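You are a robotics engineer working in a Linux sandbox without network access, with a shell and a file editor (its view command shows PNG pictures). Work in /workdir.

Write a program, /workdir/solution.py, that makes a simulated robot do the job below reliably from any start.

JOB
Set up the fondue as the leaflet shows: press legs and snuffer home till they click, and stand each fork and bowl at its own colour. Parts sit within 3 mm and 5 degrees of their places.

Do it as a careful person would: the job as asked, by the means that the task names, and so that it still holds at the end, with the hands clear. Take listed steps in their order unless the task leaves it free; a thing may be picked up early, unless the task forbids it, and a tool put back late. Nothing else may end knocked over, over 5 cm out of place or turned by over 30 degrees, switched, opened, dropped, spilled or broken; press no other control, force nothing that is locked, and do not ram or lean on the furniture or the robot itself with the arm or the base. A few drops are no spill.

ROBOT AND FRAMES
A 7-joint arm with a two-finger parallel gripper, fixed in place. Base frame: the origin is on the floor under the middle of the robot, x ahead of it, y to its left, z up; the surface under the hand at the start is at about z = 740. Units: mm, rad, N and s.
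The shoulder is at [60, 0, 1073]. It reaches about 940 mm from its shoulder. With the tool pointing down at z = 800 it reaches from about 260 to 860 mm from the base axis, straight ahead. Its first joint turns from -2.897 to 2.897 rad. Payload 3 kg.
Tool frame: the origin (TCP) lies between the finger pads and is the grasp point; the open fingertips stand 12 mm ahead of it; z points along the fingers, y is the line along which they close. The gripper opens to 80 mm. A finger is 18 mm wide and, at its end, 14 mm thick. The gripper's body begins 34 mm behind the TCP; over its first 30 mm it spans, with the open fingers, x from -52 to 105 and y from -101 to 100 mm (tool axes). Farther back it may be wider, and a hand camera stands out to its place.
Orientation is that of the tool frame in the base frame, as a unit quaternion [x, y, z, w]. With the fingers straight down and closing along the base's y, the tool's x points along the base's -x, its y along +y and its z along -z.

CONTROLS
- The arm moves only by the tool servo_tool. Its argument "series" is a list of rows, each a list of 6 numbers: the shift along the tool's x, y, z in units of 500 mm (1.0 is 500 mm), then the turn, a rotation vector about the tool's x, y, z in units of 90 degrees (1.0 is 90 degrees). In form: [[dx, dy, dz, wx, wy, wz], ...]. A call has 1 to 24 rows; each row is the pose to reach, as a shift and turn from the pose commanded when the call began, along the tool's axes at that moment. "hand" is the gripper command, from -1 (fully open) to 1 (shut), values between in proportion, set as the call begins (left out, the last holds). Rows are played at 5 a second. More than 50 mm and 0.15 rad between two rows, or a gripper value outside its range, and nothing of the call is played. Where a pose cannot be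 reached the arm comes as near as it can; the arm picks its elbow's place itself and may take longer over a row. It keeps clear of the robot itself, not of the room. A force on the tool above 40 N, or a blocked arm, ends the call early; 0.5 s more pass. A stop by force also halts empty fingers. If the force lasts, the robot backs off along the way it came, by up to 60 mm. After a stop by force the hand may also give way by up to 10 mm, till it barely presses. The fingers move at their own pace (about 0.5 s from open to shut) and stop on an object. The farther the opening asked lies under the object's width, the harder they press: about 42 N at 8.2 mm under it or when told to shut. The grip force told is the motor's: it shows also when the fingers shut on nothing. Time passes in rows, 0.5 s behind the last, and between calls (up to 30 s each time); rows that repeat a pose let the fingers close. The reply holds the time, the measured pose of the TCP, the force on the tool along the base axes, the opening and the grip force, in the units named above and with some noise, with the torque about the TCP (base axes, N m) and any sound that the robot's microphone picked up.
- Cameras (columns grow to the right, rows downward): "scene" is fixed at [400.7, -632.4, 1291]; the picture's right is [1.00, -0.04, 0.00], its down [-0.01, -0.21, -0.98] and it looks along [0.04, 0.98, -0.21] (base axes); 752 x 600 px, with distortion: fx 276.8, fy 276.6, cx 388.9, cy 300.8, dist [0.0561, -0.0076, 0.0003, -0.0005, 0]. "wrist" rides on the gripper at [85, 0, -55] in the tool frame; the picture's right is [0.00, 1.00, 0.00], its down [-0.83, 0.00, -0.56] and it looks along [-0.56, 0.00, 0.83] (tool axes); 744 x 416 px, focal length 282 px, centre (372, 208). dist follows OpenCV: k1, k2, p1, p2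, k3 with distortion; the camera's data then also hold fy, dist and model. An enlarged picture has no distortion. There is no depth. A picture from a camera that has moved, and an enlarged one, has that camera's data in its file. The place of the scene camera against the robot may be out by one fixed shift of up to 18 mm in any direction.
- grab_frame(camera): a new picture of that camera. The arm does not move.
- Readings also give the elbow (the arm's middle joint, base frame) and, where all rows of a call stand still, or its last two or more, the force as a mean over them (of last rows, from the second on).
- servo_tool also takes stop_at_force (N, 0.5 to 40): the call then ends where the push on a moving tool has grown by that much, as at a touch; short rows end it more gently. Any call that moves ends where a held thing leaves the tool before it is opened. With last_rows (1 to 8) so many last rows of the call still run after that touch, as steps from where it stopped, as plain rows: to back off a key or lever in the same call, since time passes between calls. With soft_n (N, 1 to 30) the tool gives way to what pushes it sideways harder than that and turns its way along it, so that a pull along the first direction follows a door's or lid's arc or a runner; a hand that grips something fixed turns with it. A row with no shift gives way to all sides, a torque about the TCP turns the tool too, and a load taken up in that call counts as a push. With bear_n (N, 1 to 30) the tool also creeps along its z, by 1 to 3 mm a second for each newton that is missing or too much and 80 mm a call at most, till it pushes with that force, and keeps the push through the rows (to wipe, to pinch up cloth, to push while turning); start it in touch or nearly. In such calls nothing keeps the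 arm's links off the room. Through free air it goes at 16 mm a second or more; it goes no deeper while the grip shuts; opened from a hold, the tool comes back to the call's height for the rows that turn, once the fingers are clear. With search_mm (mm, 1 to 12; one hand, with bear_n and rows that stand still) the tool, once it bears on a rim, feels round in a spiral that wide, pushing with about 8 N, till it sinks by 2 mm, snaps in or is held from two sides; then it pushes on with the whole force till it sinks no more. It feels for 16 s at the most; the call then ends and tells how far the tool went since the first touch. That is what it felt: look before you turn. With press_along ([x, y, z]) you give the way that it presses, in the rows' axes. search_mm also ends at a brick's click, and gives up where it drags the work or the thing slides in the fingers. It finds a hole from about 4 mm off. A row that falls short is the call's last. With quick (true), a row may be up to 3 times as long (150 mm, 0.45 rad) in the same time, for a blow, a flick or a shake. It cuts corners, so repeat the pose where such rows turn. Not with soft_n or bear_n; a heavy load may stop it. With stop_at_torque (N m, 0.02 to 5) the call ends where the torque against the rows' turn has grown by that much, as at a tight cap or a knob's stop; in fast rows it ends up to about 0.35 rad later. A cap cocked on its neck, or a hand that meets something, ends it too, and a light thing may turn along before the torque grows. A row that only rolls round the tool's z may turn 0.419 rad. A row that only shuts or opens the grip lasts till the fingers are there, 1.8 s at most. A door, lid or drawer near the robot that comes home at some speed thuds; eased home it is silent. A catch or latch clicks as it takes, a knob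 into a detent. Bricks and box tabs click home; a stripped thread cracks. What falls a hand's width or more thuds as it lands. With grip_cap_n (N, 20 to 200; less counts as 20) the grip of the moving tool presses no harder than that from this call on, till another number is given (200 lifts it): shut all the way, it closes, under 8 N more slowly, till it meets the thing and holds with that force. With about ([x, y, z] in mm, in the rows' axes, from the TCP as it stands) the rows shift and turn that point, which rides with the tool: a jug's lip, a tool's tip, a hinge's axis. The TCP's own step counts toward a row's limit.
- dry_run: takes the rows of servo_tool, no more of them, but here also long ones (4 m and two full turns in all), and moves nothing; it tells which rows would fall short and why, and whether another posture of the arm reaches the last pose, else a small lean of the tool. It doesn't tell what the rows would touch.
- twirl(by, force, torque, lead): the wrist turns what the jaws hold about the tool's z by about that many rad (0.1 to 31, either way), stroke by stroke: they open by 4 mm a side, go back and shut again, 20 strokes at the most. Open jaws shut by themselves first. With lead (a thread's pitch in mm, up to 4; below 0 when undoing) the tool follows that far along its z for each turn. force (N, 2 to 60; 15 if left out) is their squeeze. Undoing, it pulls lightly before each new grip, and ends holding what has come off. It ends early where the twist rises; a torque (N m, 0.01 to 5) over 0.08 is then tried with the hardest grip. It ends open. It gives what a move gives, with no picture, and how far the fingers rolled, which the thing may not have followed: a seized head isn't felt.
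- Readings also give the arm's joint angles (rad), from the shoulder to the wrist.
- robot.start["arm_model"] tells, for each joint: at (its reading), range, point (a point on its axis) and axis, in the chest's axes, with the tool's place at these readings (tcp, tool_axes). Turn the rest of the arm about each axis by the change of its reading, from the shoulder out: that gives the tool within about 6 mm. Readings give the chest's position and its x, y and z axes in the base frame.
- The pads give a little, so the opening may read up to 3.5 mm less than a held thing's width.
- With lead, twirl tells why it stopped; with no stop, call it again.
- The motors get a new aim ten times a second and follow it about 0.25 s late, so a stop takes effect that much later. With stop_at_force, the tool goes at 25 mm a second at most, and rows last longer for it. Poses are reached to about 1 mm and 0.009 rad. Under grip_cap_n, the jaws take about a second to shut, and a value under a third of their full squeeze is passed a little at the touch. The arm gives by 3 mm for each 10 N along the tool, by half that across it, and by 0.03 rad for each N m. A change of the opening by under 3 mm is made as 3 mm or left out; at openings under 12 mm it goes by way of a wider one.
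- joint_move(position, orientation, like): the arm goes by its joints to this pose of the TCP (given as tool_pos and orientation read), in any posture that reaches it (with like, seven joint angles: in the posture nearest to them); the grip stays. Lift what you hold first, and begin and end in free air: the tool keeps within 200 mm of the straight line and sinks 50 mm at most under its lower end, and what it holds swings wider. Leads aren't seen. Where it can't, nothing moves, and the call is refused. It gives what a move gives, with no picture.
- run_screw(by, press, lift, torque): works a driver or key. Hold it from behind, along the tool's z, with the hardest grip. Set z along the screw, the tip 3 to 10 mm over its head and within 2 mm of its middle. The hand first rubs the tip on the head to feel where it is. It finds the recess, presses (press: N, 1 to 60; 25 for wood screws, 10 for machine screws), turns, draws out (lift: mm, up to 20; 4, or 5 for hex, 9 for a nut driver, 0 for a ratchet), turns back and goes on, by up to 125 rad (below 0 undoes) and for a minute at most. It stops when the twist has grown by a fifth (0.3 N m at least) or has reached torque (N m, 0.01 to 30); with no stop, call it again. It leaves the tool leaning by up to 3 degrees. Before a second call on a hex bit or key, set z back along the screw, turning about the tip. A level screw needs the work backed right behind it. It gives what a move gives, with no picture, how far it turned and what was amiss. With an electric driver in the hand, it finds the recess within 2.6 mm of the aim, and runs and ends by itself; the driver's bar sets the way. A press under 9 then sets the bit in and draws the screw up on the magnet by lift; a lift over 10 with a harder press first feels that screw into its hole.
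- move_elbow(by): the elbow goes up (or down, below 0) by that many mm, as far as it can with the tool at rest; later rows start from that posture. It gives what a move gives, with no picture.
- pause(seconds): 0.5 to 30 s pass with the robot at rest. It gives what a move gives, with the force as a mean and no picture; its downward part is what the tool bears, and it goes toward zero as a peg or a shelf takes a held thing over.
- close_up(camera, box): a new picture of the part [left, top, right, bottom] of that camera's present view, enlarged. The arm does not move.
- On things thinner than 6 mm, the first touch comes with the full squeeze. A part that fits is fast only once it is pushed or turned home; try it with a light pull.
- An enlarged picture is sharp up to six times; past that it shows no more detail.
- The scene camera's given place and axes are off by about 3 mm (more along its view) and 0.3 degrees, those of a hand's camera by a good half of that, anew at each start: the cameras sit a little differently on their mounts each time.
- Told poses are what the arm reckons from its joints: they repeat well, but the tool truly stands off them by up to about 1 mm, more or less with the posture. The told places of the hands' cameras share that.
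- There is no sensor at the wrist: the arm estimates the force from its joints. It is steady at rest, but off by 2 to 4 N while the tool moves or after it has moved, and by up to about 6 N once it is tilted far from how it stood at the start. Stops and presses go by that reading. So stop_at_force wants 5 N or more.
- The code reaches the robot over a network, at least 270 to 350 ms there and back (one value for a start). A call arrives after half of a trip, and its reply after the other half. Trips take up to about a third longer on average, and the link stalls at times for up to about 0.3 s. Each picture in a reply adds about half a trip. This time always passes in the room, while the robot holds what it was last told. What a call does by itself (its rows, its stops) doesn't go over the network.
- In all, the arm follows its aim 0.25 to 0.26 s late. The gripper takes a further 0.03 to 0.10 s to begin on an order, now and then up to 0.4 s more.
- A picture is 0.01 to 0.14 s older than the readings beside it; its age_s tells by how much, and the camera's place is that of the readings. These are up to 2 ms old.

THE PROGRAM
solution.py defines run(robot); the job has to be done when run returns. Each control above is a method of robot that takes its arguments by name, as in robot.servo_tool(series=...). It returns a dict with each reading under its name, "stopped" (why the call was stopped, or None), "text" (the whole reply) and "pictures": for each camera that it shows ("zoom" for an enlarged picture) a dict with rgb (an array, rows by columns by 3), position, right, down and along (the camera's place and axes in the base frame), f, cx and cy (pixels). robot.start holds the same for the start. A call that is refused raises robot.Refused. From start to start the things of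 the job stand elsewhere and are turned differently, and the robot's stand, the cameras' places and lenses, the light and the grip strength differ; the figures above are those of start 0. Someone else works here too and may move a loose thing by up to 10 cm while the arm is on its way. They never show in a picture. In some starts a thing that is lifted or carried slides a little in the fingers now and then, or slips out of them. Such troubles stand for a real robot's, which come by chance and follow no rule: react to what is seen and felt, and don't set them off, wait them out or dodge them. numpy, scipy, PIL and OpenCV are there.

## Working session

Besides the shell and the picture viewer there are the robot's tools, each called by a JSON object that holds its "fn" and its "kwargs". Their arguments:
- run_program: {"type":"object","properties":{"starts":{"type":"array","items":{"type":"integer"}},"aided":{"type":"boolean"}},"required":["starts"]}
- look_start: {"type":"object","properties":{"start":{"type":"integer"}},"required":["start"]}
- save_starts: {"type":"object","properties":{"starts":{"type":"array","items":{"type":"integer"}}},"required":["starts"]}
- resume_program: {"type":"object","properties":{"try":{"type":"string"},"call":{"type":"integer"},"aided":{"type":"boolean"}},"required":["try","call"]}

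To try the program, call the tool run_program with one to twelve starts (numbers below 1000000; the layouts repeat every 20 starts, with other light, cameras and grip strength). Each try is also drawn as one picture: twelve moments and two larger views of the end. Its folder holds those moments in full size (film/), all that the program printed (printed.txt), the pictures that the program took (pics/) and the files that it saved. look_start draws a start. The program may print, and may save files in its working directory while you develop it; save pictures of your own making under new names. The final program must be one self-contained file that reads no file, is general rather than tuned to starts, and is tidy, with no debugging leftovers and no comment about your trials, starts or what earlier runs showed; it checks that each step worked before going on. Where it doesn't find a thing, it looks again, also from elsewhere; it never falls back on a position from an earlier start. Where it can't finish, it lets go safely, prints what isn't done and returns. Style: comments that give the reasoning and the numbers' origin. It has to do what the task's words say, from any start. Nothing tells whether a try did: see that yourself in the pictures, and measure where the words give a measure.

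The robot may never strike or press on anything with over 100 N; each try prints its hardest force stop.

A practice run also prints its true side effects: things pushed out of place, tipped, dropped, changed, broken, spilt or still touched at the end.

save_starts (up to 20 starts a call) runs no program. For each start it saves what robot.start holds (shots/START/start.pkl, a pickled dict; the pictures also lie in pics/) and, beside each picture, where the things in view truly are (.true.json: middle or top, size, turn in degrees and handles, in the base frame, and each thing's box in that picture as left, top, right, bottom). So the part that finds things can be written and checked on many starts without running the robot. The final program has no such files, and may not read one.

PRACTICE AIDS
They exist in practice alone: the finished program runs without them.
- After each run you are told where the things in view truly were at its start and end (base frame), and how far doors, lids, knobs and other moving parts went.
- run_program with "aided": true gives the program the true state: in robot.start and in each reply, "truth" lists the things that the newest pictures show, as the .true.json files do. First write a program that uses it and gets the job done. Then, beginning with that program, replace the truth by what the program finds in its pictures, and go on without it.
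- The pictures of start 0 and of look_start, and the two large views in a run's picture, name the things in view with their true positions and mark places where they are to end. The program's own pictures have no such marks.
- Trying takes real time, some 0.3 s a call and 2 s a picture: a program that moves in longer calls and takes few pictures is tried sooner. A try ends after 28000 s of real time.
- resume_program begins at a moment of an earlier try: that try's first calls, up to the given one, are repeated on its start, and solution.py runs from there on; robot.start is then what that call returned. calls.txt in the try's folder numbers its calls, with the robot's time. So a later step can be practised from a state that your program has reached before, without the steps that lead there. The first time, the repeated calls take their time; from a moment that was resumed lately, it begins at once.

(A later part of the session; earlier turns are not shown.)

```bash
cd /workdir; cat src/f_job.py
```

```text
# ---------------------------------------------------------------------------------------------
# The job
# ---------------------------------------------------------------------------------------------

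HOVER = 70  # from this far above a grip, the part is in the middle of the wrist camera's picture
HIGH = TABLE + 380  # joint moves sink 50 mm at most, and the leaflet's top is 280 over the table
JUMP = 1.0  # the cost of changing the arm's posture

# tool: its pose in the part's frame; way: the carry; onward: all poses from the grip to the seat.
Plan = namedtuple("Plan", "cost grip tool way onward")


class Job:
    def __init__(self, robot):
        self.arm = Arm(robot)
        self.chain, self.scene = self.arm.chain, Scene(self.arm.chain.shoulder)
        self.board = self.scene.board
        self.held = None  # the pose of the part in the fingers, in the tool frame
        self.origin, self.opening = None, 80  # where the tool took it, and how wide it was open

    # -- Getting about -------------------------------------------------------------------------

    def staging(self, T):
        """A pose high over T, at a distance from the shoulder where the arm has postures to
        choose from."""
        out = (carried(T, (0, 0, -207)) - self.chain.shoulder) * (1, 1, 0)
        return at_height(shifted(T, unit(out) * np.clip(norm(out), 400, 560) - out), HIGH)

    def arrival(self, relief, start, onward=(), tried=()):
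        """The cost of coming to start in a posture that lasts through the onward poses, and the
        joint move (pose, posture) that is needed for it, if any."""
        def way_from(T):
            return [T, *(stretch[0] for stretch in relief.travel(T, start)), *onward]

        chain, now = self.chain, self.arm.joints
        cost = strain(chain.follow(now[None], way_from(self.arm.aim), relief)[1])[0]
        if cost > JUMP:
            # Postures that suit the way's end are followed backwards to its beginning.
            way = way_from(self.staging(start))
            q, slack = chain.postures(way[-1][None], 64, relief, varied=True)
            q, least = chain.follow(q, way[::-1], relief)
            q = q[np.min([slack, least, *(norm(q - old, axis=1) - 0.3 for old in tried)], 0) > 0.06]
            if len(q):
                costs = JUMP + strain(chain.follow(q, way, relief)[1]) + 0.03 * abs(q - now).sum(1)
                if costs.min() < cost:
                    return costs.min(), (way[0], q[costs.argmin()])
        return cost, None

    def ascend(self, relief):
        """As high as the present posture goes, since joint moves don't heed the room."""
        here = self.arm.aim
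        for top in (self.staging(here), *(at_height(here, HIGH - d) for d in (0, 50, 100, 150))):
            way = [stretch[0] for stretch in relief.travel(here, top)]
            if self.chain.follow(self.arm.joints[None], [here, *way], relief)[1][0] > 0.01:
                for T in way:
                    self.arm.move([T])
                return

    def go(self, goal, onward=()):
        """Takes the empty hand to goal. A joint move may be refused, or end in another posture
        than was asked, so the way on is reckoned anew after it."""
        relief, tried = self.scene.relief(), []
        cost, jump = self.arrival(relief, goal, onward)
        while jump and len(tried) < 4:
            self.ascend(relief)
            with suppress(self.arm.robot.Refused):
                self.arm.jump(*jump)
            tried.append(jump[1])
            cost, jump = self.arrival(relief, goal, onward, tried)
        if jump or np.isinf(cost):
            raise Mishap("the arm finds no posture for it")
        for stretch in relief.travel(self.arm.aim, goal):
            self.arm.move(stretch)

    def pose_costs(self, relief, poses, gap, floor=TRAY):
        """For each tool pose, what it costs in room for the hand and in strain on the arm."""
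        costs = relief.tightness(poses, gap, floor)
        # The fingers close about level, and point down or sideways.
        costs[(abs(poses[:, 2, 1]) > 0.3) | (poses[:, 2, 2] > -0.15)] = np.inf
        free = np.isfinite(costs)
        if free.any():
            slack = self.chain.postures(poses[free], 8, relief)[1].reshape(-1, 8).max(1)
            costs[free] += 0.5 * strain(slack)
        return costs

    def look_at(self, target, distance, facing=None, tilt=-20):
        """Points the wrist camera at the target, if possible towards this bearing and with this
        tilt of the tool in degrees (at -34 the camera looks straight down)."""
        relief, poses, costs = self.scene.relief(), [], []
        for a in np.arange(0, 360, 15) * DEG:
            for change in (0, -12, 12, 24):
                T = tool_pose(target, a, (tilt + change) * DEG)
                # A little before the picture's middle, as the fingers hide its far side.
                poses.append(shifted(T, target - carried(T @ self.arm.mount,
                                                         (0, -0.12 * distance, distance))))
                costs.append(abs(change) / 20 + (0.4 * apart(T, self.arm.aim)[1] if facing is None
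                                                 else 2 * abs(wrapped(a - facing))))
        poses = np.array(poses)
        costs, best = costs + self.pose_costs(relief, poses, 80), (np.inf, 0)
        for i in np.argsort(costs)[:10]:
            if costs[i] < best[0]:
                best = min(best, (costs[i] + self.arrival(relief, poses[i])[0], i))
        if np.isinf(best[0]):
            raise Mishap("there is no place to look from")
        self.go(poses[best[1]])

    # -- Finding things ------------------------------------------------------------------------

    def find_board(self):
        """Looks for the board's round edge and then for the turn at which its fittings match:
        first from where the arm stands, then from high up in a fan of directions."""
        arm = self.arm
        for degrees in (None, 25, 0, 50, -25, 75, -50):
            if degrees is not None:
                a = degrees * DEG
                T = tool_pose(self.chain.shoulder * (1, 1, 0) + 450 * heading(a) + UP * HIGH,
                              a, -12 * DEG)
                arm.jump(T, (a, -0.2, 0, 2.1, 0, 0.9, 0))
            view, found = arm.view(), []
            ahead = view.eye + view.camera[:3, 2] * (TABLE - view.eye[2]) / view.camera[2, 2]
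            for T in sweep(view, BOARD_EDGE, [pose(UP * TABLE)], ahead, 400, 4, 3):
                T = max((T @ spin(a * DEG) for a in range(0, 360, 3)),
                        key=lambda T: scores(view, BOARD, T, stacked(grid(8, 2.7)), 2.7).max())
                found.append(self.scene.refined([view], self.board, T, ROUGH))
            if found and max(f[1] for f in found) > 1.2 * MATCH:
                self.board.pose = max(found, key=lambda f: f[1])[0]
                return
        raise Mishap("the board is nowhere to be seen")

    def study_board(self):
        """Views from four sides give the camera's mount, the board's pose and its colours."""
        ahead, views = bearing(self.board.pose[:3, 1]), []
        for side, tilt in ((0, -32), (75, -8), (0, 8), (-75, -8)):
            self.look_at(self.board.middle, 250, ahead + side * DEG, tilt)
            views.append(self.arm.view())
        self.board.pose = self.scene.refined(views, self.board, self.board.pose, ROUGH)[0]
        self.board.pose, self.arm.mount = calibrated(views, self.board.pose, self.arm.told_mount)
        tubes = places_by_colour(views, self.board.pose, TUBES, np.vstack(
            [circle(0, 0, 75, 7.2, 8)[0], np.outer((50, 56, 62), UP)]), FORK_COLOURS)
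        coasters = places_by_colour(views, self.board.pose, COASTERS,
                                    circle(0, 0, 25, 31.2, 24)[0], BOWL_COLOURS)
        self.scene.parts = make_parts(self.board, tubes, coasters)

    def pick_out(self, view, parts, centre, reach, anyhow, least):
        """Notes those of the parts that match better than least in the view. Gives the places of
        the doubtful matches, the best first."""
        doubts = []
        for part in parts:
            if part.pose is None:
                found = self.scene.candidates(view, part, centre, reach, anyhow)
                if found and found[0][1] > least:
                    part.pose, part.untouched, part.view = found[0][0], not anyhow, view
                    if part.untouched and part.packed is LEG_IN_CUP:
                        self.scene.fittings.append(Thing("cup", CUP, part.pose))
                else:
                    doubts += [(value, carried(T, part.shape.hull)) for T, value in found]
        return [hull for value, hull in sorted(doubts, key=lambda d: -d[0]) if value > 0.5 * MATCH]

    def hunt(self, parts, centre, reach, anyhow=False, sides=3):
        """Looks over a round patch, from one side after another, until the parts are found. The
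        surroundings of doubtful matches are enlarged and searched again."""
        centre, facing = np.r_[centre[:2], self.board.pose[2, 3] + CLUTTER], None
        for _ in range(sides):
            if all(part.pose is not None for part in parts):
                break
            self.look_at(centre, 1.5 * reach, facing)
            facing, enlarged = bearing(-self.arm.tool[:3, 0]) + 120 * DEG, []
            for hull in self.pick_out(self.arm.view(), parts, centre, reach, anyhow, SURE):
                middle = hull.mean(0)
                if (len(enlarged) < 3 and any(part.pose is None for part in parts)
                        and all(norm(middle - other) > 45 for other in enlarged)):
                    enlarged.append(middle)
                    view = self.arm.view(np.vstack([hull, circle(*middle, 70, 8)[0]]))
                    self.pick_out(view, parts, middle, 90, anyhow, 1.1 * MATCH)

    def survey(self):
        """The parts lie on two trays, one on either side of the board."""
        stove, table_ware = self.scene.parts[:8], self.scene.parts[8:]
        for parts, side in ((table_ware[::-1], -1), (stove[::-1], 1)):
            self.hunt(parts, carried(self.board.pose, (310 * side, -20, 0)), 220)
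        # The legs are all alike: the nearest is taken first, which frees the others.
        legs = [part for part in stove if part.shape is LEG and part.pose is not None]
        for leg, T in zip(legs, sorted((leg.pose for leg in legs), key=lambda T: norm(T[:2, 3]))):
            leg.pose = T

    def find(self, part):
        """Looks for a part that was moved or dropped: near its last place, then everywhere."""
        patches = [(carried(self.board.pose, (x, y, 0)), 190) for x, y in (
            (0, 0), (250, -60), (-250, -60), (400, 80), (-400, 80))]
        if part.last_pose is not None:
            last = carried(part.last_pose, part.shape.probe)
            patches = [(last, 150), *sorted(patches, key=lambda patch: norm(patch[0] - last))]
        part.disproved = []
        for centre, reach in patches:
            for _ in range(3):
                self.hunt([part], centre, reach, True, 2)
                if part.pose is None:
                    break
                if self.confirm(part):
                    return
                part.disproved.append(part.middle)
                part.pose = None
        raise Mishap("it is nowhere to be seen")

    def confirm(self, part):
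        """A second view, across the first, gives the part's height and tilt, or disproves it."""
        first = part.view
        self.look_at(part.middle, 190, bearing(first.camera[:3, 2]) + 90 * DEG, -8)
        second = self.arm.view(np.vstack([part.hull - 20 * UP, part.hull + 20 * UP]))
        ray = unit(part.middle - first.eye)
        across = unit(np.cross(ray, first.camera[:3, 0]))
        part.pose, value = self.scene.refined(
            [first, second], part, part.pose, (1.5, 1.5, 10, 0.1, 0.1, 0.05), part.loose,
            np.c_[across, np.cross(ray, across), ray])
        return value > MATCH

    # -- One part's cycle ----------------------------------------------------------------------

    def plan(self, part):
        """The cheapest grip, turn at the start and turn at the seat, with the carry between."""
        relief, best = self.scene.relief(part), Plan(np.inf, *[None] * 4)
        spins = np.array([spin(2 * np.pi * i / part.folds) for i in range(part.folds)])
        floor = min(TRAY, part.hull[:, 2].min() - self.board.pose[2, 3])
        for grip in sorted(part.grips, key=lambda grip: grip.cost):
            if grip.cost > best.cost - 0.3:
                break
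            picks, places = (T @ spins @ grip.tool for T in (part.pose, self.scene.seat(part)))
            costs = self.pose_costs(relief, picks, grip.opening, floor)[:, None]
            if np.isinf(costs).all():
                continue
            costs = costs + self.pose_costs(relief, places, grip.width + 8)
            cosines = (np.einsum("iab,jab->ij", picks[:, :3, :3], places[:, :3, :3]) - 1) / 2
            costs += grip.cost + 0.3 * np.arccos(np.clip(cosines, -1, 1))
            costs += 0.1 * np.array([[apart(T, self.arm.aim)[1]] for T in picks])
            cloud = np.vstack([HAND, finger_points(grip.width),
                               carried(inv(grip.tool), part.shape.hull)])
            for _ in range(6):
                i, j = np.unravel_index(costs.argmin(), costs.shape)
                if not costs[i, j] < best.cost - 0.3:
                    break
                for effort, way in relief.carries(picks[i], places[j], cloud)[:4]:
                    if costs[i, j] + effort < best.cost - 0.3:
                        onward = [picks[i], *way, places[j]]
                        cost = (costs[i, j] + effort
                                + self.arrival(relief, shifted(picks[i], UP * HOVER), onward)[0])
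                        if cost < best.cost:
                            best = Plan(cost, grip, spins[i] @ grip.tool, way, onward)
                near = [np.cos(2 * np.pi * (np.arange(part.folds) - k) / part.folds) > 0.85
                        for k in (i, j)]
                costs[np.ix_(*near)] = np.inf
        if best.grip is None:
            raise Mishap("no grip takes it to its seat")
        return best

    def take(self, part, plan):
        """Looks from above and again from between the fingers, since it may have been moved."""
        arm, scene, spread = self.arm, self.scene, LEVEL if part.untouched else ASKEW
        self.go(shifted(part.pose @ plan.tool, UP * HOVER), plan.onward)
        in_cup, views = part.untouched and part.shape is LEG, [arm.view()]
        T, value = scene.refined(views, part, part.pose, spread, LEG_IN_CUP if in_cup else None)
        if value < MATCH:
            raise Lost("it is not where it was")
        part.pose = T
        arm.correct(shifted(part.pose @ plan.tool, UP * HOVER), 1.2)
        self.opening = plan.grip.opening
        for by, pace in ((HOVER - 25, 15), (25, 3)):
            goal = arm.aim[2, 3] - by
            if arm.lower(by, pace, hand=hand_for(plan.grip.opening)):
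                if arm.aim[2, 3] - goal > 7 or by > 25:
                    raise Lost("the fingers met something")
                arm.rise(1)
        views.append(arm.view())
        T, value = scene.refined(views, part, part.pose, np.array(spread) / 2,
                                 LEG_IN_CUP if in_cup else part.in_hand)
        if value < 0.7 * MATCH:
            raise Lost("it is not between the fingers")
        part.pose = T
        arm.correct(at_height(part.pose @ plan.tool, arm.tool[2, 3]), 0.9)
        arm.fingers(0)
        if not -4 < arm.gap - plan.grip.width < 2 or arm.gap < 0.8:
            raise Lost(f"the fingers closed to {arm.gap:.0f} mm")
        # The fingers centre the part between them.
        self.held = inv(arm.tool) @ part.pose
        self.held[1, 3] -= (self.held @ plan.tool)[1, 3]
        self.origin, part.untouched = arm.aim, False

    def bring(self, part, plan):
        """Up, across and down are separate calls, because the arm cuts corners within one."""
        arm = self.arm
        arm.move([at_height(arm.aim, plan.way[0][2, 3])], 15)
        arm.move(plan.way[1:], 30)
        above = (arm.tool @ self.held)[2, 3] - self.scene.seat(part)[2, 3] - part.entry - 12
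        if above > 4 and arm.lower(above, 10):
            arm.rise(8)

    def see_held(self, view, part):
        """Measures how the part sits in the fingers. Their pads fix it across the gap; along them
        it may have slid and pitched."""
        others, frame = self.scene.things(part), view.tool
        found = [match([view], part.in_hand, frame @ self.held, spread, others, frame)
                 for spread in ((1, 0.4, 1, 0.01, 0.015, 0.01), (3, 0.5, 5, 0.03, 0.08, 0.04))]
        values = [score(view, part.in_hand, T, others) + bonus for T, bonus in zip(found, (0.06, 0))]
        if max(values) > 0.6 * MATCH:
            self.held = inv(frame) @ found[np.argmax(values)]
        part.pose = frame @ self.held

    def align(self, part, height):
        """Brings the part over its seat. Part and seat are measured in the same picture, so most
        of the arm's and the camera's errors cancel."""
        arm, scene = self.arm, self.scene
        for _ in range(4):
            part.pose = arm.tool @ self.held
            around = carried(scene.seat(part), circle(0, 0, part.entry, 25, 8)[0])
            view = arm.view(np.vstack([part.hull, around]))
            self.see_held(view, part)
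            T, value = scene.refined([view], part.base, part.base.pose,
                                     (1.5, 1.5, 0.4, 1e-4, 1e-4, 0.003))
            if value > 0.6 * MATCH:
                scene.shift(part.base, T)
            goal = shifted(scene.seat(part, part.pose), UP * height)
            distance, angle = apart(part.pose, at_height(goal, part.pose[2, 3]))
            arm.correct(goal @ inv(self.held), 0.55, self.held[:3, 3])
            if distance < 3 and angle < 2 * DEG:
                return

    def put(self, part):
        """Feels the part down into its seat and presses it home if it is one that clicks."""
        arm = self.arm

        def above():
            return (arm.tool @ self.held)[2, 3] - self.scene.seat(part)[2, 3]

        for _ in range(3):
            self.align(part, part.entry + 10)
            clicks = arm.clicks
            # The arm gives 2 mm before it feels 7 N, so the aim lies under the seat.
            arm.lower(above() + 6, 2)
            if part.clicks and above() < part.entry - 1.5:
                for force in (20, 33):
                    if arm.clicks == clicks:
                        arm.lower(above() + 18, 2, force)
            if arm.clicks > clicks if part.clicks else above() < 2:
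                return
            arm.rise(part.entry + 10 - above(), 10)
        raise Mishap("it does not go into its seat")

    def let_go(self, part, opening):
        arm = self.arm
        part.pose, self.held = arm.tool @ self.held, None
        arm.fingers(opening)
        arm.rise(HOVER, 15)
        if np.isfinite(self.scene.relief().tightness(arm.tool[None], 80)[0]):
            arm.fingers(80)

    def is_home(self, part):
        """Within the task's 3 mm and 5 degrees, less what a measurement may be off."""
        distance, angle = apart(part.pose, self.scene.seat(part, part.pose))
        return distance < 2.7 and angle < 4.5 * DEG

    def sits(self, part):
        """Checks the part at its seat; where one view leaves doubt, a second one decides."""
        seat = self.scene.seat(part, part.pose)
        part.view = self.arm.view()
        T, value = self.scene.refined([part.view], part, seat, (2, 2, 0.7, 0.02, 0.02, 0.03))
        part.pose = T if value > 0.7 * MATCH else seat
        if value > 0.7 * MATCH and self.is_home(part):
            return True
        if not self.confirm(part):
            raise Lost("it is not at its seat")
        return self.is_home(part)

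    def recover(self, part, lost):
        """Leaves the hand empty and clear. A part that is still held goes back where it was."""
        arm = self.arm
        if self.held is not None and arm.gap > 0.8:
            cloud = np.vstack([HAND, carried(self.held, part.shape.hull)])
            way = self.scene.relief(part).carries(arm.aim, self.origin, cloud)[0][1]
            with suppress(Mishap):
                arm.move(way[:1], 15)
                arm.move(way[1:], 30)
            with suppress(Mishap):
                arm.lower(arm.aim[2, 3] - self.origin[2, 3] + 15, 4)
        if self.held is not None:
            part.pose, self.held, lost = arm.tool @ self.held, None, lost or arm.gap < 0.8
        if lost and part.pose is not None:
            part.last_pose, part.pose = part.pose, None
        with suppress(Mishap):
            arm.fingers(max(self.opening, arm.gap))
            arm.rise(max(self.board.pose[2, 3] + 160 - arm.aim[2, 3], 20), 15)
            arm.fingers(80)

    def install(self, part):
        for _ in range(4):
            try:
                if part.pose is None:
                    self.find(part)
                    if not part.clicks and self.is_home(part):
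                        return True
                plan = self.plan(part)
                self.take(part, plan)
                self.bring(part, plan)
                self.put(part)
                self.let_go(part, plan.grip.width + 8)
                if self.sits(part):
                    return True
                raise Mishap("it does not sit right")
            except (Mishap, self.arm.robot.Refused) as mishap:
                print(f"{part.name}: {mishap}")
                self.recover(part, isinstance(mishap, Lost))
        return False

    def finish(self):
        """A part that can't be set up is left out, and with it whatever would rest on it."""
        for part in self.scene.parts:
            if not part.done and all(other.done for other in part.needs):
                part.done = self.install(part)


def run(robot):
    job = Job(robot)
    job.find_board()
    job.study_board()
    job.survey()
    job.finish()
```

```bash
cd /workdir; cat dev/hook.py dev/s_fork.py dev/resume.py dev/build.sh dev/rp.py dev/p2.py dev/ed.py dev/x; ls runs
```

```text
# ======================= DEV HOOK (never part of the final program) =======================
import pickle as _pk, time as _tm, functools as _ft, traceback as _tb
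_T0=_tm.time(); _S={'n':0,'job':None,'views':0,'truth':{}, 'log':[]}
def _b(T):
    j=_S['job']
    if T is None: return 'None'
    B=j.board.pose if j.board.pose is not None else np.eye(4); L=inv(B)@T
    return '(%.1f %.1f %.1f lean %.1f yaw %.0f)'%(*L[:3,3],lean(L)/DEG,bearing(L[:3,0])/DEG)
def _p(*a): print('[%d %.0fs]'%(_S['n'],_tm.time()-_T0),*a,flush=True)
class _Rec:
    def __init__(s,r): s.r=r; s.start=r.start; s.Refused=r.Refused; _S['log'].append(('start',{},s.slim(r.start)))
    def slim(s,d):
        d=dict(d)
        if 'pictures' in d: d['pictures']={k:dict(v,rgb=cv2.imencode('.png',np.asarray(v['rgb']))[1]) for k,v in d['pictures'].items() if k!='scene'}
        return d
    def __getattr__(s,k):
        def f(**kw):
            _S['n']+=1
            try: d=getattr(s.r,k)(**kw)
            except s.Refused as e:
                _S['log'].append((k,kw,{})); _p('   REFUSED',k,e,{a:np.round(b,2).tolist() for a,b in kw.items() if a in('position','like')},'from',_S['job'].arm.joints); raise
            _S['log'].append((k,kw,s.slim(d)))
            if d.get('truth'): _S['truth']=d['truth']
            heard=[l for l in d['text'].split('\n') if l.startswith('heard')]
            if d.get('stopped') or heard: _p('   ',k,'STOP',(d.get('stopped') or '')[:75],heard,'z',d['tool_pos'][2],'gap',d['finger_gap'])
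            return d
        return f
def _wrap(cls,name,after=None,before=None):
    g=getattr(cls,name) if cls else globals()[name]
    @_ft.wraps(g)
    def f(*a,**k):
        if before: before(*a,**k)
        t=_tm.time()
        try: r=g(*a,**k)
        except Mishap as m:
            if not getattr(m,'told',0): _p('MISHAP in',name,m); m.told=1
            raise
        if after: after(r,_tm.time()-t,*a,**k)
        return r
    if cls: setattr(cls,name,f)
    else: globals()[name]=f
def _draw(view,shape,T,others=(),col=(255,0,255)):
    if not hasattr(view,'dbg'): return
    P,_=shape.outline(T,view,others,400); P=carried(T,P)
    if len(P):
        for u in view.pixels(P)[view.shows(P)]: cv2.circle(view.dbg,(int(u[0]*16),int(u[1]*16)),12,col,-1,cv2.LINE_AA,4)
    cv2.imwrite('ov%03d.jpg'%view.n,view.dbg[::-1,::-1])
def _view(r,t,arm,*a,**k):
    r.n=_S['n']; r.dbg=np.clip(r.image[:,:,::-1],0,255).astype(np.uint8).copy(); cv2.imwrite('ov%03d.jpg'%r.n,r.dbg[::-1,::-1])
def _refined(r,t,sc,views,thing,T,spread,shape=None,*a,**k):
    if _S.get('quiet'): return
    _p('   see',thing.name,'v%d'%getattr(views[-1],'n',-1),_b(r[0]),'score %.2f'%r[1],'moved',(r[0][:3,3]-T[:3,3]).round(1)); _draw(views[-1],shape or thing.shape,r[0],sc.things(thing))
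def _cand(r,t,sc,view,part,*a):
    _S['quiet']=0; _p('   cand',part.name,'v%d %.1fs'%(view.n,t),' | '.join('%s %.2f'%(_b(T),v) for T,v in r[:3]))
    if r: _draw(view,part.shape,r[0][0])
def _held(r,t,job,view,part,*a):
    D=job.held@inv(_S['h0']); _p('   held',part.name,'v%d'%view.n,'shift',D[:3,3].round(1),'turn',(turn_vector(D[:3,:3])/DEG).round(1),'score %.2f'%score(view,part.in_hand,view.tool@job.held,job.scene.things(part)),_b(part.pose)); _draw(view,part.shape,view.tool@job.held,col=(0,255,0))
def _plan(r,t,job,part,*a,**k):
    _p('PLAN',part.name,_b(part.pose),'%.1fs cost %.2f grip %.2f'%(t,r.cost,r.grip.cost),'pick',_b(part.pose@r.tool),'end',_b(r.way[-1]),'n',len(r.way))
_wrap(Arm,'view',_view); _wrap(Scene,'refined',_refined); _wrap(Scene,'candidates',_cand,lambda *a:_S.update(quiet=1))
_wrap(Job,'see_held',_held,lambda job,*a:_S.update(h0=job.held.copy())); _wrap(Job,'plan',_plan)
_wrap(Job,'__init__',before=lambda j,r:_S.update(job=j))
_wrap(Job,'study_board',lambda r,t,j:_p('BOARD',j.board.pose[:3,3].round(1),'%.2f'%(bearing(j.board.pose[:3,0])/DEG),'mount',(inv(j.arm.told_mount)@j.arm.mount)[:3,3].round(2),turn_vector((inv(j.arm.told_mount)@j.arm.mount)[:3,:3]).round(4),[p.name for p in j.scene.parts[8:]]))
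_wrap(Job,'survey',lambda r,t,j:_p('SURVEY missing',[p.name for p in j.scene.parts if p.pose is None]))
_wrap(Job,'take',lambda r,t,j,p,*a:_p('  took gap',j.arm.gap,'held',(j.held@a[0].tool)[:3,3].round(1)))
_wrap(Job,'align',lambda r,t,j,p,*a:_p('  aligned off',((j.arm.tool@j.held)[:3,3]-j.scene.seat(p)[:3,3]).round(1),'lean %.1f'%(lean(j.arm.tool@j.held)/DEG)))
_wrap(Job,'put',lambda r,t,j,p,*a:_p('  put off',((j.arm.tool@j.held)[:3,3]-j.scene.seat(p)[:3,3]).round(1)))
_wrap(Job,'sits',lambda r,t,j,p,*a:_p('  SITS',p.name,r,'off',(p.middle-carried(j.scene.seat(p),p.shape.middle)).round(1) if p.pose is not None else None))
_wrap(Arm,'jump',lambda r,t,a,T,q:_p('   jump err',abs(a.joints-q).max().round(2)))
for _n in ('bring','let_go','look_at','go','find','hunt'): _wrap(Job,_n)
_run=run
def _resume(robot):
    import base64
    st=_pk.loads(base64.b64decode(RESUME['start'])); st['pictures']={k:dict(v,rgb=np.zeros((416,744,3),np.uint8)) for k,v in st['pictures'].items()}
    now=robot.start; rec=_Rec(robot); rec.start=st; _S['log'][0]=('start',{},rec.slim(st))
    j=Job(rec); j.arm.read(dict(now,stopped=None)); j.arm.aim=j.arm.tool; j.arm.clicks=0
    j.board.pose=np.array(RESUME['B']); j.arm.mount=np.array(RESUME['mount'])
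    _p('BOARD',j.board.pose[:3,3].round(1),'%.2f'%(bearing(j.board.pose[:3,0])/DEG),'mount',(inv(j.arm.told_mount)@j.arm.mount)[:3,3].round(2),turn_vector((inv(j.arm.told_mount)@j.arm.mount)[:3,:3]).round(4))
    j.scene.parts=make_parts(j.board,list(zip(FORK_COLOURS,TUBES)),list(zip(BOWL_COLOURS,COASTERS)))
    for p in j.scene.parts[:RESUME['done']]: p.pose=j.scene.seat(p); p.done=True; p.untouched=False
    j.survey()
    if 'SCRIPT' in globals(): SCRIPT(j)
    else: j.finish()
def run(robot):
    try:
        if globals().get('RESUME'): _resume(robot)
        elif globals().get('ONLY_SURVEY'):
            j=Job(_Rec(robot)); j.find_board(); j.study_board(); j.survey()
        else: _run(_Rec(robot))
    except Exception: print(_tb.format_exc())
    finally:
        _pk.dump(_S['log'],open('log.pkl','wb')); _p('END cpu %.0f'%_tm.process_time())

def SCRIPT(j):
    arm,sc=j.arm,j.scene; iB=inv(j.board.pose)
    def tell(tag):
        arm.view(); tr=_S['truth']; tr=tr['things'] if isinstance(tr,dict) else tr
        _p('TRUTH',tag,[(np.round(t['centre'],1).tolist(),t.get('tilt')) for t in tr if t['name'].endswith('fork') and t['centre'][2]>800])
    for part,(kind,d) in zip(sc.parts[8:14],(('free',0),('wall',3.2),('free',0),('free',0),('wall',-3.2),('free',0))):
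        plan=j.plan(part); j.take(part,plan); j.bring(part,plan); j.align(part,part.entry+10)
        seat=sc.seat(part,part.pose); now=lambda:arm.tool@j.held
        say=lambda t:_p('   ',t,'tip',(now()[:3,3]-seat[:3,3]).round(2),'axis',(now()[:2,2]/DEG).round(2),'F',_S['log'][-1][2].get('wrist_force'))
        arm.lower(now()[2,3]-seat[2,3]-4,5)
        u=unit(arm.tool[:3,2]*(1,1,0))
        _p('EXP',part.name,kind,d,'u',u.round(2),'seat',seat[:3,3].round(1)); say('in')
        for _ in range(4):
            goal=shifted(seat,UP*3)@inv(j.held)
            if lean(now())<0.12*DEG: break
            arm.play([goal@inv(arm.tool)@arm.aim]); say('corr')
        if d: arm.move([shifted(arm.aim,u*d)],1.5); say('wall')
        arm.lower(10,1,5); say('floor')
        arm.play([shifted(arm.aim,UP*1.2)]); say('unload')
        part.pose=now(); j.see_held(arm.view(part.hull),part); say('seen')
        part.pose,j.held=seat,None; part.done=True
        arm.fingers(22); tell('opened'); arm.rise(70,15); arm.fingers(80); tell('risen')
    j.look_at(carried(j.board.pose,(0,100,120)),330,bearing(j.board.pose[:3,1]),-20)
    for k in range(3): tell('end'); arm.robot.pause(seconds=30)
    tell('end')
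"""resume.py RUN DONE [script.py]: builds a dev solution that goes on from a resumed moment of RUN with DONE parts in place"""
from rp import *
import base64,os
r=Run(int(sys.argv[1])); os.system('/workdir/dev/build.sh dev')
st=dict(r.log[0][2]); st['pictures']={k:dict(v,rgb=None) for k,v in st['pictures'].items()}
with open('/workdir/solution.py','a') as f:
    f.write('\nRESUME=%r\n'%dict(start=base64.b64encode(pickle.dumps(st)),B=r.B.tolist(),mount=r.mount.tolist(),done=int(sys.argv[2])))
    if len(sys.argv)>3: f.write(open(sys.argv[3]).read())
#!/bin/bash
# build.sh [dev]: concatenates src/*.py; with "dev" the recorder is appended
cd /workdir; cat src/*.py > dev/sol.py; cp dev/sol.py solution.py
if [ "$1" = dev ]; then cat dev/hook.py >> solution.py; fi
python3 -m py_compile solution.py && wc -l solution.py
"""offline access to a run's log"""
from vis import *
import pickle,time
np.set_printoptions(precision=2,suppress=True,linewidth=200)
class Run:
    def __init__(s,name):
        s.dir=glob.glob('/workdir/runs/%03d_*'%name)[0] if isinstance(name,int) else name
        s.log=pickle.load(open(s.dir+'/log.pkl','rb'))
        class R: start=s.full(0)
        s.job=Job(R()); s.told=s.job.arm.told_mount
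        import re
        m=re.search(r'BOARD \[(.*?)\] (\S+) mount \[(.*?)\] \[(.*?)\]',open(s.dir+'/printed.txt').read())
        f=lambda x:np.array(x.split(),float)
        s.B=spin(float(m[2])*DEG,f(m[1])); s.iB=inv(s.B); s.mount=s.told@pose(f(m[3]),turn(f(m[4])))
        s.job.board.pose=s.B; s.job.arm.mount=s.mount; s.scene=s.job.scene
        s.scene.parts=s.P=make_parts(s.job.board,list(zip(FORK_COLOURS,TUBES)),list(zip(BOWL_COLOURS,COASTERS)))
    def full(s,n):
        d=dict(s.log[n][2]); d['pictures']={k:dict(v,rgb=cv2.imdecode(v['rgb'],1)) for k,v in d.get('pictures',{}).items()}; return d
    def view(s,n):
        d=s.full(n); gap=[x[2]['finger_gap'] for x in s.log[:n+1] if 'finger_gap' in x[2]][-1]
        return View(d['pictures'].get('zoom') or d['pictures']['wrist'],s.told,s.mount,gap)
    def b(s,T):
        L=s.iB@T; return '(%.1f %.1f %.1f lean %.1f yaw %.1f)'%(*L[:3,3],lean(L)/DEG,bearing(L[:3,0])/DEG)
from vis import *
from kin import layout
import time,sys
def setup(s):
    st,b,yaw,th=layout(s)
    class R: start=st; Refused=KeyError
    j=Job(R()); B=j.board.pose=spin(yaw,b+[0,0,740]); iB=inv(B)
    j.scene.parts=P=make_parts(j.board,list(zip(FORK_COLOURS,TUBES)),list(zip(BOWL_COLOURS,COASTERS)))
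    g=lambda n:[carried(iB,t['centre']) for t in th if t['name'].endswith(n)]
    at=lambda p,z:B@pose((p[0],p[1],z))
    P[0].pose=at(g('burner')[0],4);P[1].pose=at(g('snuffer')[0],4);P[6].pose=at(g('ring')[0],12);P[7].pose=at(g('pot')[0],4)
    l=g('burner')[0]
    for p,T in zip(P[2:6],sorted([at(l+(x,y,0),4) for x in(-22,22) for y in(175,235)],key=lambda T:norm(T[:2,3]))): p.pose=T; j.scene.fittings.append(Thing('cup',CUP,T))
    for p,c in zip(P[8:14],sorted({tuple(x.round()) for x in g('fork')},reverse=True)): p.pose=B@shifted(lying(-90*DEG,24),(c[0],c[1]+105,0))
    for p,c in zip(P[14:],sorted({tuple(x.round()) for x in g('bowl')},key=lambda c:-c[1])): p.pose=at(c,4)
    a=j.arm; a.least=9; a.jumps=0
    def move(way,pace=0,**k):
        q,sl=j.chain.follow(a.joints[None],[a.aim,*way],j.scene.relief() if 0 else a.rel); a.joints=q[0]; a.aim=a.tool=way[-1]; a.least=min(a.least,sl[0])
    def jump(T,q): a.joints=q; a.aim=a.tool=T; a.jumps+=1
    a.move=move; a.jump=jump
    return j
def tl(T): return '%4.0f/%3.0f'%(bearing(-T[:3,0] if abs(T[2,0])<.8 else T[:3,2]*-T[2,0])/DEG,np.degrees(np.arcsin(-T[2,0])))
if __name__=='__main__':
  for s in map(int,sys.argv[1:]):
    j=setup(s); a=j.arm; iB=inv(j.board.pose); print('== layout',s,j.board.pose[:2,3])
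    a.rel=j.scene.relief()
    for tgt in ((0,0,30),(-310,-20,30),(310,-20,30)): j.look_at(carried(j.board.pose,tgt),330)
    import os
    if os.environ.get('REV'): j.scene.parts[14:]=j.scene.parts[14:][::-1]
    for p in j.scene.parts[:int(os.environ.get('FROM',0))]: p.pose=j.scene.seat(p); p.done=True
    for p in j.scene.parts[int(os.environ.get('FROM',0)):]:
        t=time.time()
        try: pl=j.plan(p)
        except Mishap as m: print(p.name,m); p.pose=j.scene.seat(p); continue
        t=time.time()-t; a.rel=j.scene.relief(p); a.least=9; a.jumps=0
        pick=p.pose@pl.tool; j.go(shifted(pick,UP*HOVER),pl.onward)
        end=pl.way[-1]; p.pose=at_height(end@inv(pl.tool),j.scene.seat(p)[2,3]); place=p.pose@pl.tool
        a.move([pick,*pl.way,place,shifted(place,UP*HOVER)])
        print('%-12s %.1fs cost %.1f grip %.1f pick %s place %s z %.0f n %d slack %.2f jumps %d tight %s %s'%(p.name,t,pl.cost,pl.grip.cost,tl(iB@pick),tl(iB@place),end[2,3],len(pl.way),a.least,a.jumps,a.rel.tightness(pick[None],pl.grip.opening),a.rel.tightness(place[None],pl.grip.width+8)))
def sub(f,a,b,n=1):
    f='/workdir/'+f; s=open(f).read(); assert a in s,(f,a); open(f,'w').write(s.replace(a,b) if n==0 else s.replace(a,b,n))
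def between(f,a,b,new):
    f='/workdir/'+f; s=open(f).read(); i=s.index(a); j=s.index(b,i+1) if b else len(s); open(f,'w').write(s[:i]+new+s[j:])
A,B,C,D,E,F=['src/%s.py'%n for n in ('a_shapes','b_vision','c_planning','d_arm','e_scene','f_job')]; H='dev/hook.py'
#!/bin/bash
# runs a script from stdin inside dev/
cd /workdir/dev; cat > _tmp$$.py; OMP_NUM_THREADS=1 python3 _tmp$$.py "$@"; rc=$?; rm _tmp$$.py; exit $rc
002_start1
003_start9
004_start9
005_start9
006_start10
007_start0
008_start9
009_start13
010_start13
011_start3
012_start3
013_start3
014_start3
015_start3
016_start3
017_start3
018_start3
```

```bash
cd /workdir; grep -vE '   (see|cand) ' runs/018_start3/printed.txt | cut -c1-200 | head -150
```

```text
[0 1s] BOARD [467.3 325.7 740.4] -44.84 mount [-0.75  0.54 -3.24] [-0.0002 -0.001  -0.    ]
[5 37s] SURVEY missing []
[5 47s] PLAN white fork (-274.9 80.2 24.0 lean 89.9 yaw 2) 9.9s cost 8.75 grip 0.25 pick (-270.3 -93.7 26.3 lean 160.1 yaw -89) end (98.4 68.7 268.4 lean 110.0 yaw -150) n 2
[7 59s]    jump err 0.05
[13 70s]   took gap 10.8 held [-0.   0.   0.5]
[17 83s]    held white fork v17 shift [-0.5 -0.2 -0.3] turn [-0.3 -0.9  0.2] score 0.79 (100.5 69.7 86.8 lean 1.3 yaw -60)
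[19 87s]   aligned off [-0.3 -0.2 64.7] lean 0.5
[20 92s] EXP white fork free 0 u [-0.97  0.25 -0.  ] seat [585.  304.1 760.2]
[20 92s]     in tip [-0.23 -0.84  4.49] axis [0.47 0.17] F [1.2, -0.1, -0.9]
[21 93s]     corr tip [0.24 0.02 3.17] axis [-0.11  0.15] F [1.0, 0.1, -0.6]
[22 95s]     corr tip [0.21 0.   3.07] axis [-0.13 -0.01] F [0.9, -0.7, 0.0]
[23 97s]     corr tip [0.19 0.02 2.87] axis [-0.06 -0.18] F [0.9, -0.6, 0.1]
[24 99s]     corr tip [0.19 0.02 2.87] axis [-0.06 -0.18] F [1.0, -0.6, 0.1]
[25 104s]     servo_tool STOP stopped in row 7: the force on the tool changed by as much as was asked; th [] z 934.2 gap 10.4
[25 104s]     floor tip [ 0.11  0.2  -0.63] axis [-0.13 -0.01] F [0.9, -1.3, 0.3]
[26 106s]     unload tip [ 1.03 -0.1  -0.13] axis [-0.14 -0.08] F [0.5, 0.3, -0.3]
[27 108s]    held white fork v27 shift [ 0. -0. -0.] turn [-0.7 -0.1  0.3] score 0.69 (98.2 68.8 20.4 lean 0.2 yaw -61)
[27 108s]     seen tip [ 1.4  -0.27 -0.1 ] axis [-0.26 -0.02] F None
[29 112s] TRUTH opened [([586.0, 303.0, 865.0], 0)]
[32 117s] TRUTH risen [([586.0, 303.0, 865.0], 0)]
[32 118s] PLAN purple fork (-308.6 76.8 24.0 lean 89.9 yaw 2) 1.0s cost 7.58 grip 0.25 pick (-302.6 -97.1 26.2 lean 160.1 yaw -88) end (62.4 99.7 261.0 lean 110.0 yaw -23) n 2
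[40 133s]   took gap 10.4 held [ 0.   0.  -0.5]
[43 146s]    held purple fork v43 shift [-1.1 -0.2  0.6] turn [ 0.5 -0.9  0. ] score 0.68 (61.8 99.7 86.0 lean 1.0 yaw 68)
[46 151s]    held purple fork v46 shift [ 0.1  0.  -0.1] turn [-0.3  0.   0. ] score 0.71 (64.6 98.8 85.6 lean 0.2 yaw 68)
[46 151s]   aligned off [-0.1  0.2 65.3] lean 0.2
[47 156s] EXP purple fork wall 3.2 u [ 0.38 -0.93 -0.  ] seat [583.3 348.1 759.9]
[47 156s]     in tip [0.24 0.04 4.2 ] axis [-0.22 -0.02] F [2.8, 0.6, -0.2]
[48 158s]     corr tip [ 1.04 -0.04  2.9 ] axis [-0.09  0.  ] F [1.9, -0.8, -0.4]
[49 161s]     wall tip [ 0.78 -2.5   2.4 ] axis [ 0.03 -0.11] F [1.7, 1.3, 1.0]
[50 165s]     servo_tool STOP stopped in row 7: the force on the tool changed by as much as was asked; th [] z 933.8 gap 10.8
[50 165s]     floor tip [ 1.74 -4.18 -1.08] axis [-0.12  0.41] F [2.0, 0.6, 1.6]
[51 167s]     unload tip [ 1.44 -4.18  0.12] axis [-0.12  0.41] F [1.4, 0.0, 0.3]
[52 169s]    held purple fork v52 shift [-0.1 -0.   0.1] turn [-1.2 -1.1  0.4] score 0.71 (65.9 98.8 20.3 lean 0.7 yaw 66)
[52 169s]     seen tip [ 0.26 -1.13  0.  ] axis [ 0.27 -0.6 ] F None
[54 172s] TRUTH opened [([585.0, 344.0, 865.0], 2), ([586.0, 303.0, 865.0], 0)]
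[57 176s] TRUTH risen [([585.0, 344.0, 865.0], 2), ([586.0, 303.0, 865.0], 0)]
[57 177s] PLAN yellow fork (-339.0 77.7 24.8 lean 89.9 yaw 2) 0.9s cost 7.47 grip 0.25 pick (-333.3 -96.2 27.0 lean 160.1 yaw -88) end (20.5 116.1 261.0 lean 110.0 yaw -8) n 2
[65 192s]   took gap 10.8 held [0.7 0.  0.4]
[68 204s]    held yellow fork v68 shift [-0.7 -0.2 -0.2] turn [ 0.3 -1.  -0.1] score 0.76 (19.9 115.7 87.4 lean 1.1 yaw 82)
[69 206s]   aligned off [-0.1  0.1 64.4] lean 0.1
[70 211s] EXP yellow fork free 0 u [ 0.61 -0.8  -0.  ] seat [566.1 389.7 759.8]
[70 211s]     in tip [0.01 0.25 3.76] axis [-0.06 -0.19] F [-0.7, 1.5, 0.9]
[71 212s]     corr tip [0.01 0.05 3.46] axis [-0.06 -0.19] F [-1.0, 0.9, 1.7]
[72 213s]     corr tip [-0.11 -0.56  2.37] axis [0.01 0.31] F [0.2, 0.7, 0.5]
[73 215s]     corr tip [-0.09  0.55  4.16] axis [-0.06 -0.19] F [1.0, 0.6, -0.4]
[74 216s]     corr tip [ 0.69 -0.96  2.07] axis [0.01 0.31] F [0.6, -0.1, -0.7]
[75 219s]     servo_tool STOP stopped in row 5: the force on the tool changed by as much as was asked; th [] z 933.3 gap 10.8
[75 219s]     floor tip [ 0.69 -0.96 -0.53] axis [0.01 0.31] F [0.0, -0.7, 1.8]
[76 221s]     unload tip [ 0.99 -0.66  0.07] axis [0.01 0.31] F [0.3, 0.0, 0.3]
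[77 223s]    held yellow fork v77 shift [-0.1  0.   0.1] turn [-0.2 -0.4  0. ] score 0.73 (23.1 115.9 20.3 lean 0.2 yaw 82)
[77 223s]     seen tip [ 0.16  0.16 -0.04] axis [0.28 0.02] F None
[79 227s] TRUTH opened [([560.0, 395.0, 864.0], 6), ([585.0, 344.0, 865.0], 2), ([586.0, 303.0, 865.0], 0)]
[82 231s] TRUTH risen [([560.0, 396.0, 864.0], 6), ([585.0, 344.0, 865.0], 2), ([586.0, 303.0, 865.0], 0)]
[82 233s] PLAN green fork (-370.6 76.1 24.6 lean 89.7 yaw 2) 1.4s cost 7.46 grip 0.25 pick (-364.3 -97.8 27.5 lean 160.3 yaw -88) end (-24.5 116.1 261.0 lean 110.0 yaw -8) n 2
[90 247s]   took gap 10.8 held [0.7 0.  0.6]
[93 258s]    held green fork v93 shift [-1.3 -0.2 -0. ] turn [ 0.3 -1.  -0.3] score 0.76 (-25.8 115.8 86.2 lean 1.4 yaw 83)
[95 262s]    held green fork v95 shift [-0.  0.  0.] turn [-0.1 -0.2 -0. ] score 0.77 (-22.8 115.8 85.2 lean 0.3 yaw 83)
[95 262s]   aligned off [-0.4  0.1 64.8] lean 0.2
[96 267s] EXP green fork free 0 u [ 0.61 -0.79 -0.  ] seat [534.3 421.6 759.8]
[96 267s]     in tip [-0.39 -0.51  4.11] axis [ 0.08 -0.13] F [-0.4, 0.8, 0.6]
[97 268s]     corr tip [-0.84  1.19  3.21] axis [ 0.2  -0.26] F [-1.3, -0.7, 0.4]
[98 271s]     corr tip [0.38 0.58 2.93] axis [-0.27 -0.06] F [-1.3, 0.3, 0.8]
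[99 273s]     corr tip [ 0.94 -0.35  3.22] axis [-0.09 -0.12] F [-1.2, 0.4, 0.5]
[100 276s]     corr tip [-1.46 -0.28  3.23] axis [0.34 0.39] F [0.0, 0.4, 0.3]
[101 279s]     servo_tool STOP stopped in row 7: the force on the tool changed by as much as was asked; th [] z 933.5 gap 10.8
[101 279s]     floor tip [-1.19 -0.17 -1.08] axis [0.18 0.28] F [0.9, 0.4, 0.7]
[102 281s]     unload tip [-1.19 -0.17  0.02] axis [0.18 0.28] F [0.7, 0.7, -0.5]
[103 283s]    held green fork v103 shift [ 0.1 -0.  -0.1] turn [-0.5 -0.2  0.2] score 0.77 (-23.2 115.7 20.6 lean 0.2 yaw 83)
[103 283s]     seen tip [-1.62  0.5   0.14] axis [0.31 0.07] F None
[105 287s] TRUTH opened [([535.0, 422.0, 865.0], 1), ([560.0, 396.0, 864.0], 6), ([585.0, 344.0, 865.0], 2), ([586.0, 303.0, 865.0], 0)]
[108 293s] TRUTH risen [([533.0, 422.0, 865.0], 0), ([560.0, 396.0, 864.0], 6), ([585.0, 344.0, 865.0], 2), ([586.0, 303.0, 865.0], 0)]
[108 294s] PLAN blue fork (-402.0 75.1 24.6 lean 89.9 yaw 2) 1.5s cost 7.40 grip 0.25 pick (-395.2 -98.8 27.0 lean 160.1 yaw -88) end (-66.1 99.7 261.0 lean 110.0 yaw -23) n 2
[116 309s]   took gap 10.8 held [0.2 0.  0.7]
[119 321s]    held blue fork v119 shift [-0.9 -0.2 -0.2] turn [-0.1 -0.8 -0.3] score 0.80 (-66.2 98.8 86.8 lean 0.9 yaw 67)
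[121 325s]   aligned off [ 0.2  0.  65.8] lean 0.4
[122 330s] EXP blue fork wall -3.2 u [ 0.38 -0.93 -0.  ] seat [492.8 439.4 760.2]
[122 330s]     in tip [-0.56 -0.48  3.33] axis [-0.27 -0.07] F [-0.1, 1.2, 0.9]
[123 332s]     corr tip [-0.42  0.31  2.52] axis [ 0.18 -0.1 ] F [-0.2, -1.0, 0.7]
[124 334s]     corr tip [-0.72  0.61  3.82] axis [ 0.18 -0.1 ] F [-0.5, -0.8, 0.1]
[125 337s]     corr tip [ 0.46 -0.15  2.53] axis [-0.3  -0.08] F [-0.3, 0.9, -0.4]
[126 338s]     corr tip [ 0.96 -0.85  3.35] axis [-0.08  0.38] F [0.3, 0.0, 0.4]
[127 342s]     wall tip [-0.07  0.24  3.27] axis [-0.07  0.68] F [0.1, -2.5, 0.3]
[128 348s]     servo_tool STOP stopped in row 8: the force on the tool changed by as much as was asked; th [] z 933.8 gap 10.8
[128 348s]     floor tip [ 0.    0.99 -1.25] axis [-0.15  0.43] F [0.1, -1.0, 1.2]
[129 350s]     unload tip [-0.5   1.41 -0.55] axis [-0.02  0.46] F [0.0, -1.6, 0.4]
[130 353s]    held blue fork v130 shift [-0. -0.  0.] turn [-0.5  0.   0.2] score 0.79 (-64.9 100.1 19.8 lean 0.4 yaw 67)
[130 353s]     seen tip [-0.44  1.36 -0.6 ] axis [-0.04  0.47] F None
[132 358s] TRUTH opened [([490.0, 446.0, 865.0], 6), ([534.0, 422.0, 865.0], 0), ([560.0, 396.0, 864.0], 6), ([585.0, 344.0, 865.0], 2), ([586.0, 303.0, 865.0], 0)]
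[135 362s] TRUTH risen [([489.0, 446.0, 865.0], 6), ([534.0, 422.0, 865.0], 0), ([560.0, 396.0, 864.0], 6), ([585.0, 344.0, 865.0], 2), ([586.0, 303.0, 865.0], 0)]
[135 364s] PLAN red fork (-432.5 74.0 24.4 lean 89.9 yaw 2) 1.3s cost 2.39 grip 0.25 pick (-426.6 -99.9 26.6 lean 155.2 yaw -82) end (-98.6 67.4 261.0 lean 110.0 yaw 8) n 2
[143 378s]   took gap 10.8 held [0.4 0.  0.8]
[146 390s]    held red fork v146 shift [-0.9 -0.2 -0. ] turn [-0.3 -0.1  0.3] score 0.70 (-96.7 66.1 86.8 lean 0.4 yaw 82)
[147 392s]   aligned off [-0.2  0.2 65.1] lean 0.5
[148 397s] EXP red fork free 0 u [ 0.79 -0.61 -0.  ] seat [447.7 440.2 759.8]
[148 397s]     in tip [-0.1  -0.21  3.76] axis [0.46 0.05] F [-0.2, 2.4, -0.1]
[149 398s]     corr tip [ 0.45 -0.03  2.87] axis [0.04 0.12] F [-0.4, 0.4, 0.9]
[150 399s]     corr tip [-0.55  0.07  2.97] axis [0.04 0.12] F [0.4, 0.4, 0.2]
[151 401s]     corr tip [-0.17  0.5   2.97] axis [-0.14 -0.34] F [0.2, 0.6, 2.3]
[152 402s]     corr tip [0.85 0.16 2.98] axis [-0.05  0.12] F [-0.3, -0.1, 2.2]
[153 406s]     servo_tool STOP stopped in row 8: the force on the tool changed by as much as was asked; th [] z 933.8 gap 10.8
[153 406s]     floor tip [ 1.02  0.08 -0.72] axis [-0.04  0.15] F [0.7, 0.5, 2.7]
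[154 408s]     unload tip [ 0.85 -0.04  0.28] axis [-0.05  0.12] F [0.6, -0.3, 0.4]
[155 410s]    held red fork v155 shift [-0.  0.  0.] turn [ 0.8 -0.1 -0.3] score 0.69 (-95.1 68.4 20.7 lean 0.1 yaw 83)
[155 410s]     seen tip [0.66 0.05 0.21] axis [0.02 0.09] F None
[157 415s] TRUTH opened [([449.0, 440.0, 865.0], 0), ([489.0, 446.0, 865.0], 6), ([534.0, 422.0, 865.0], 0), ([560.0, 396.0, 864.0], 6), ([585.0, 344.0, 865.0], 2), ([586.0, 303.0, 865.0], 0)]
[160 418s] TRUTH risen [([449.0, 440.0, 865.0], 0), ([489.0, 446.0, 865.0], 6), ([534.0, 422.0, 865.0], 0), ([560.0, 396.0, 864.0], 6), ([585.0, 344.0, 865.0], 2), ([586.0, 303.0, 865.0], 0)]
[163 424s] TRUTH end [([449.0, 440.0, 865.0], 0), ([489.0, 446.0, 865.0], 6), ([534.0, 422.0, 865.0], 0), ([560.0, 396.0, 864.0], 6), ([585.0, 344.0, 865.0], 2), ([586.0, 303.0, 865.0], 0)]
[165 444s] TRUTH end [([449.0, 440.0, 865.0], 0), ([489.0, 446.0, 865.0], 6), ([534.0, 422.0, 865.0], 0), ([560.0, 396.0, 864.0], 6), ([585.0, 344.0, 865.0], 2), ([586.0, 303.0, 865.0], 0)]
[167 463s] TRUTH end [([449.0, 440.0, 865.0], 0), ([489.0, 446.0, 865.0], 6), ([534.0, 422.0, 865.0], 0), ([560.0, 396.0, 864.0], 6), ([585.0, 344.0, 865.0], 2), ([586.0, 303.0, 865.0], 0)]
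[169 482s] TRUTH end [([449.0, 440.0, 865.0], 0), ([489.0, 446.0, 865.0], 6), ([534.0, 422.0, 865.0], 0), ([560.0, 396.0, 864.0], 6), ([585.0, 344.0, 865.0], 2), ([586.0, 303.0, 865.0], 0)]
[169 482s] END cpu 51
```

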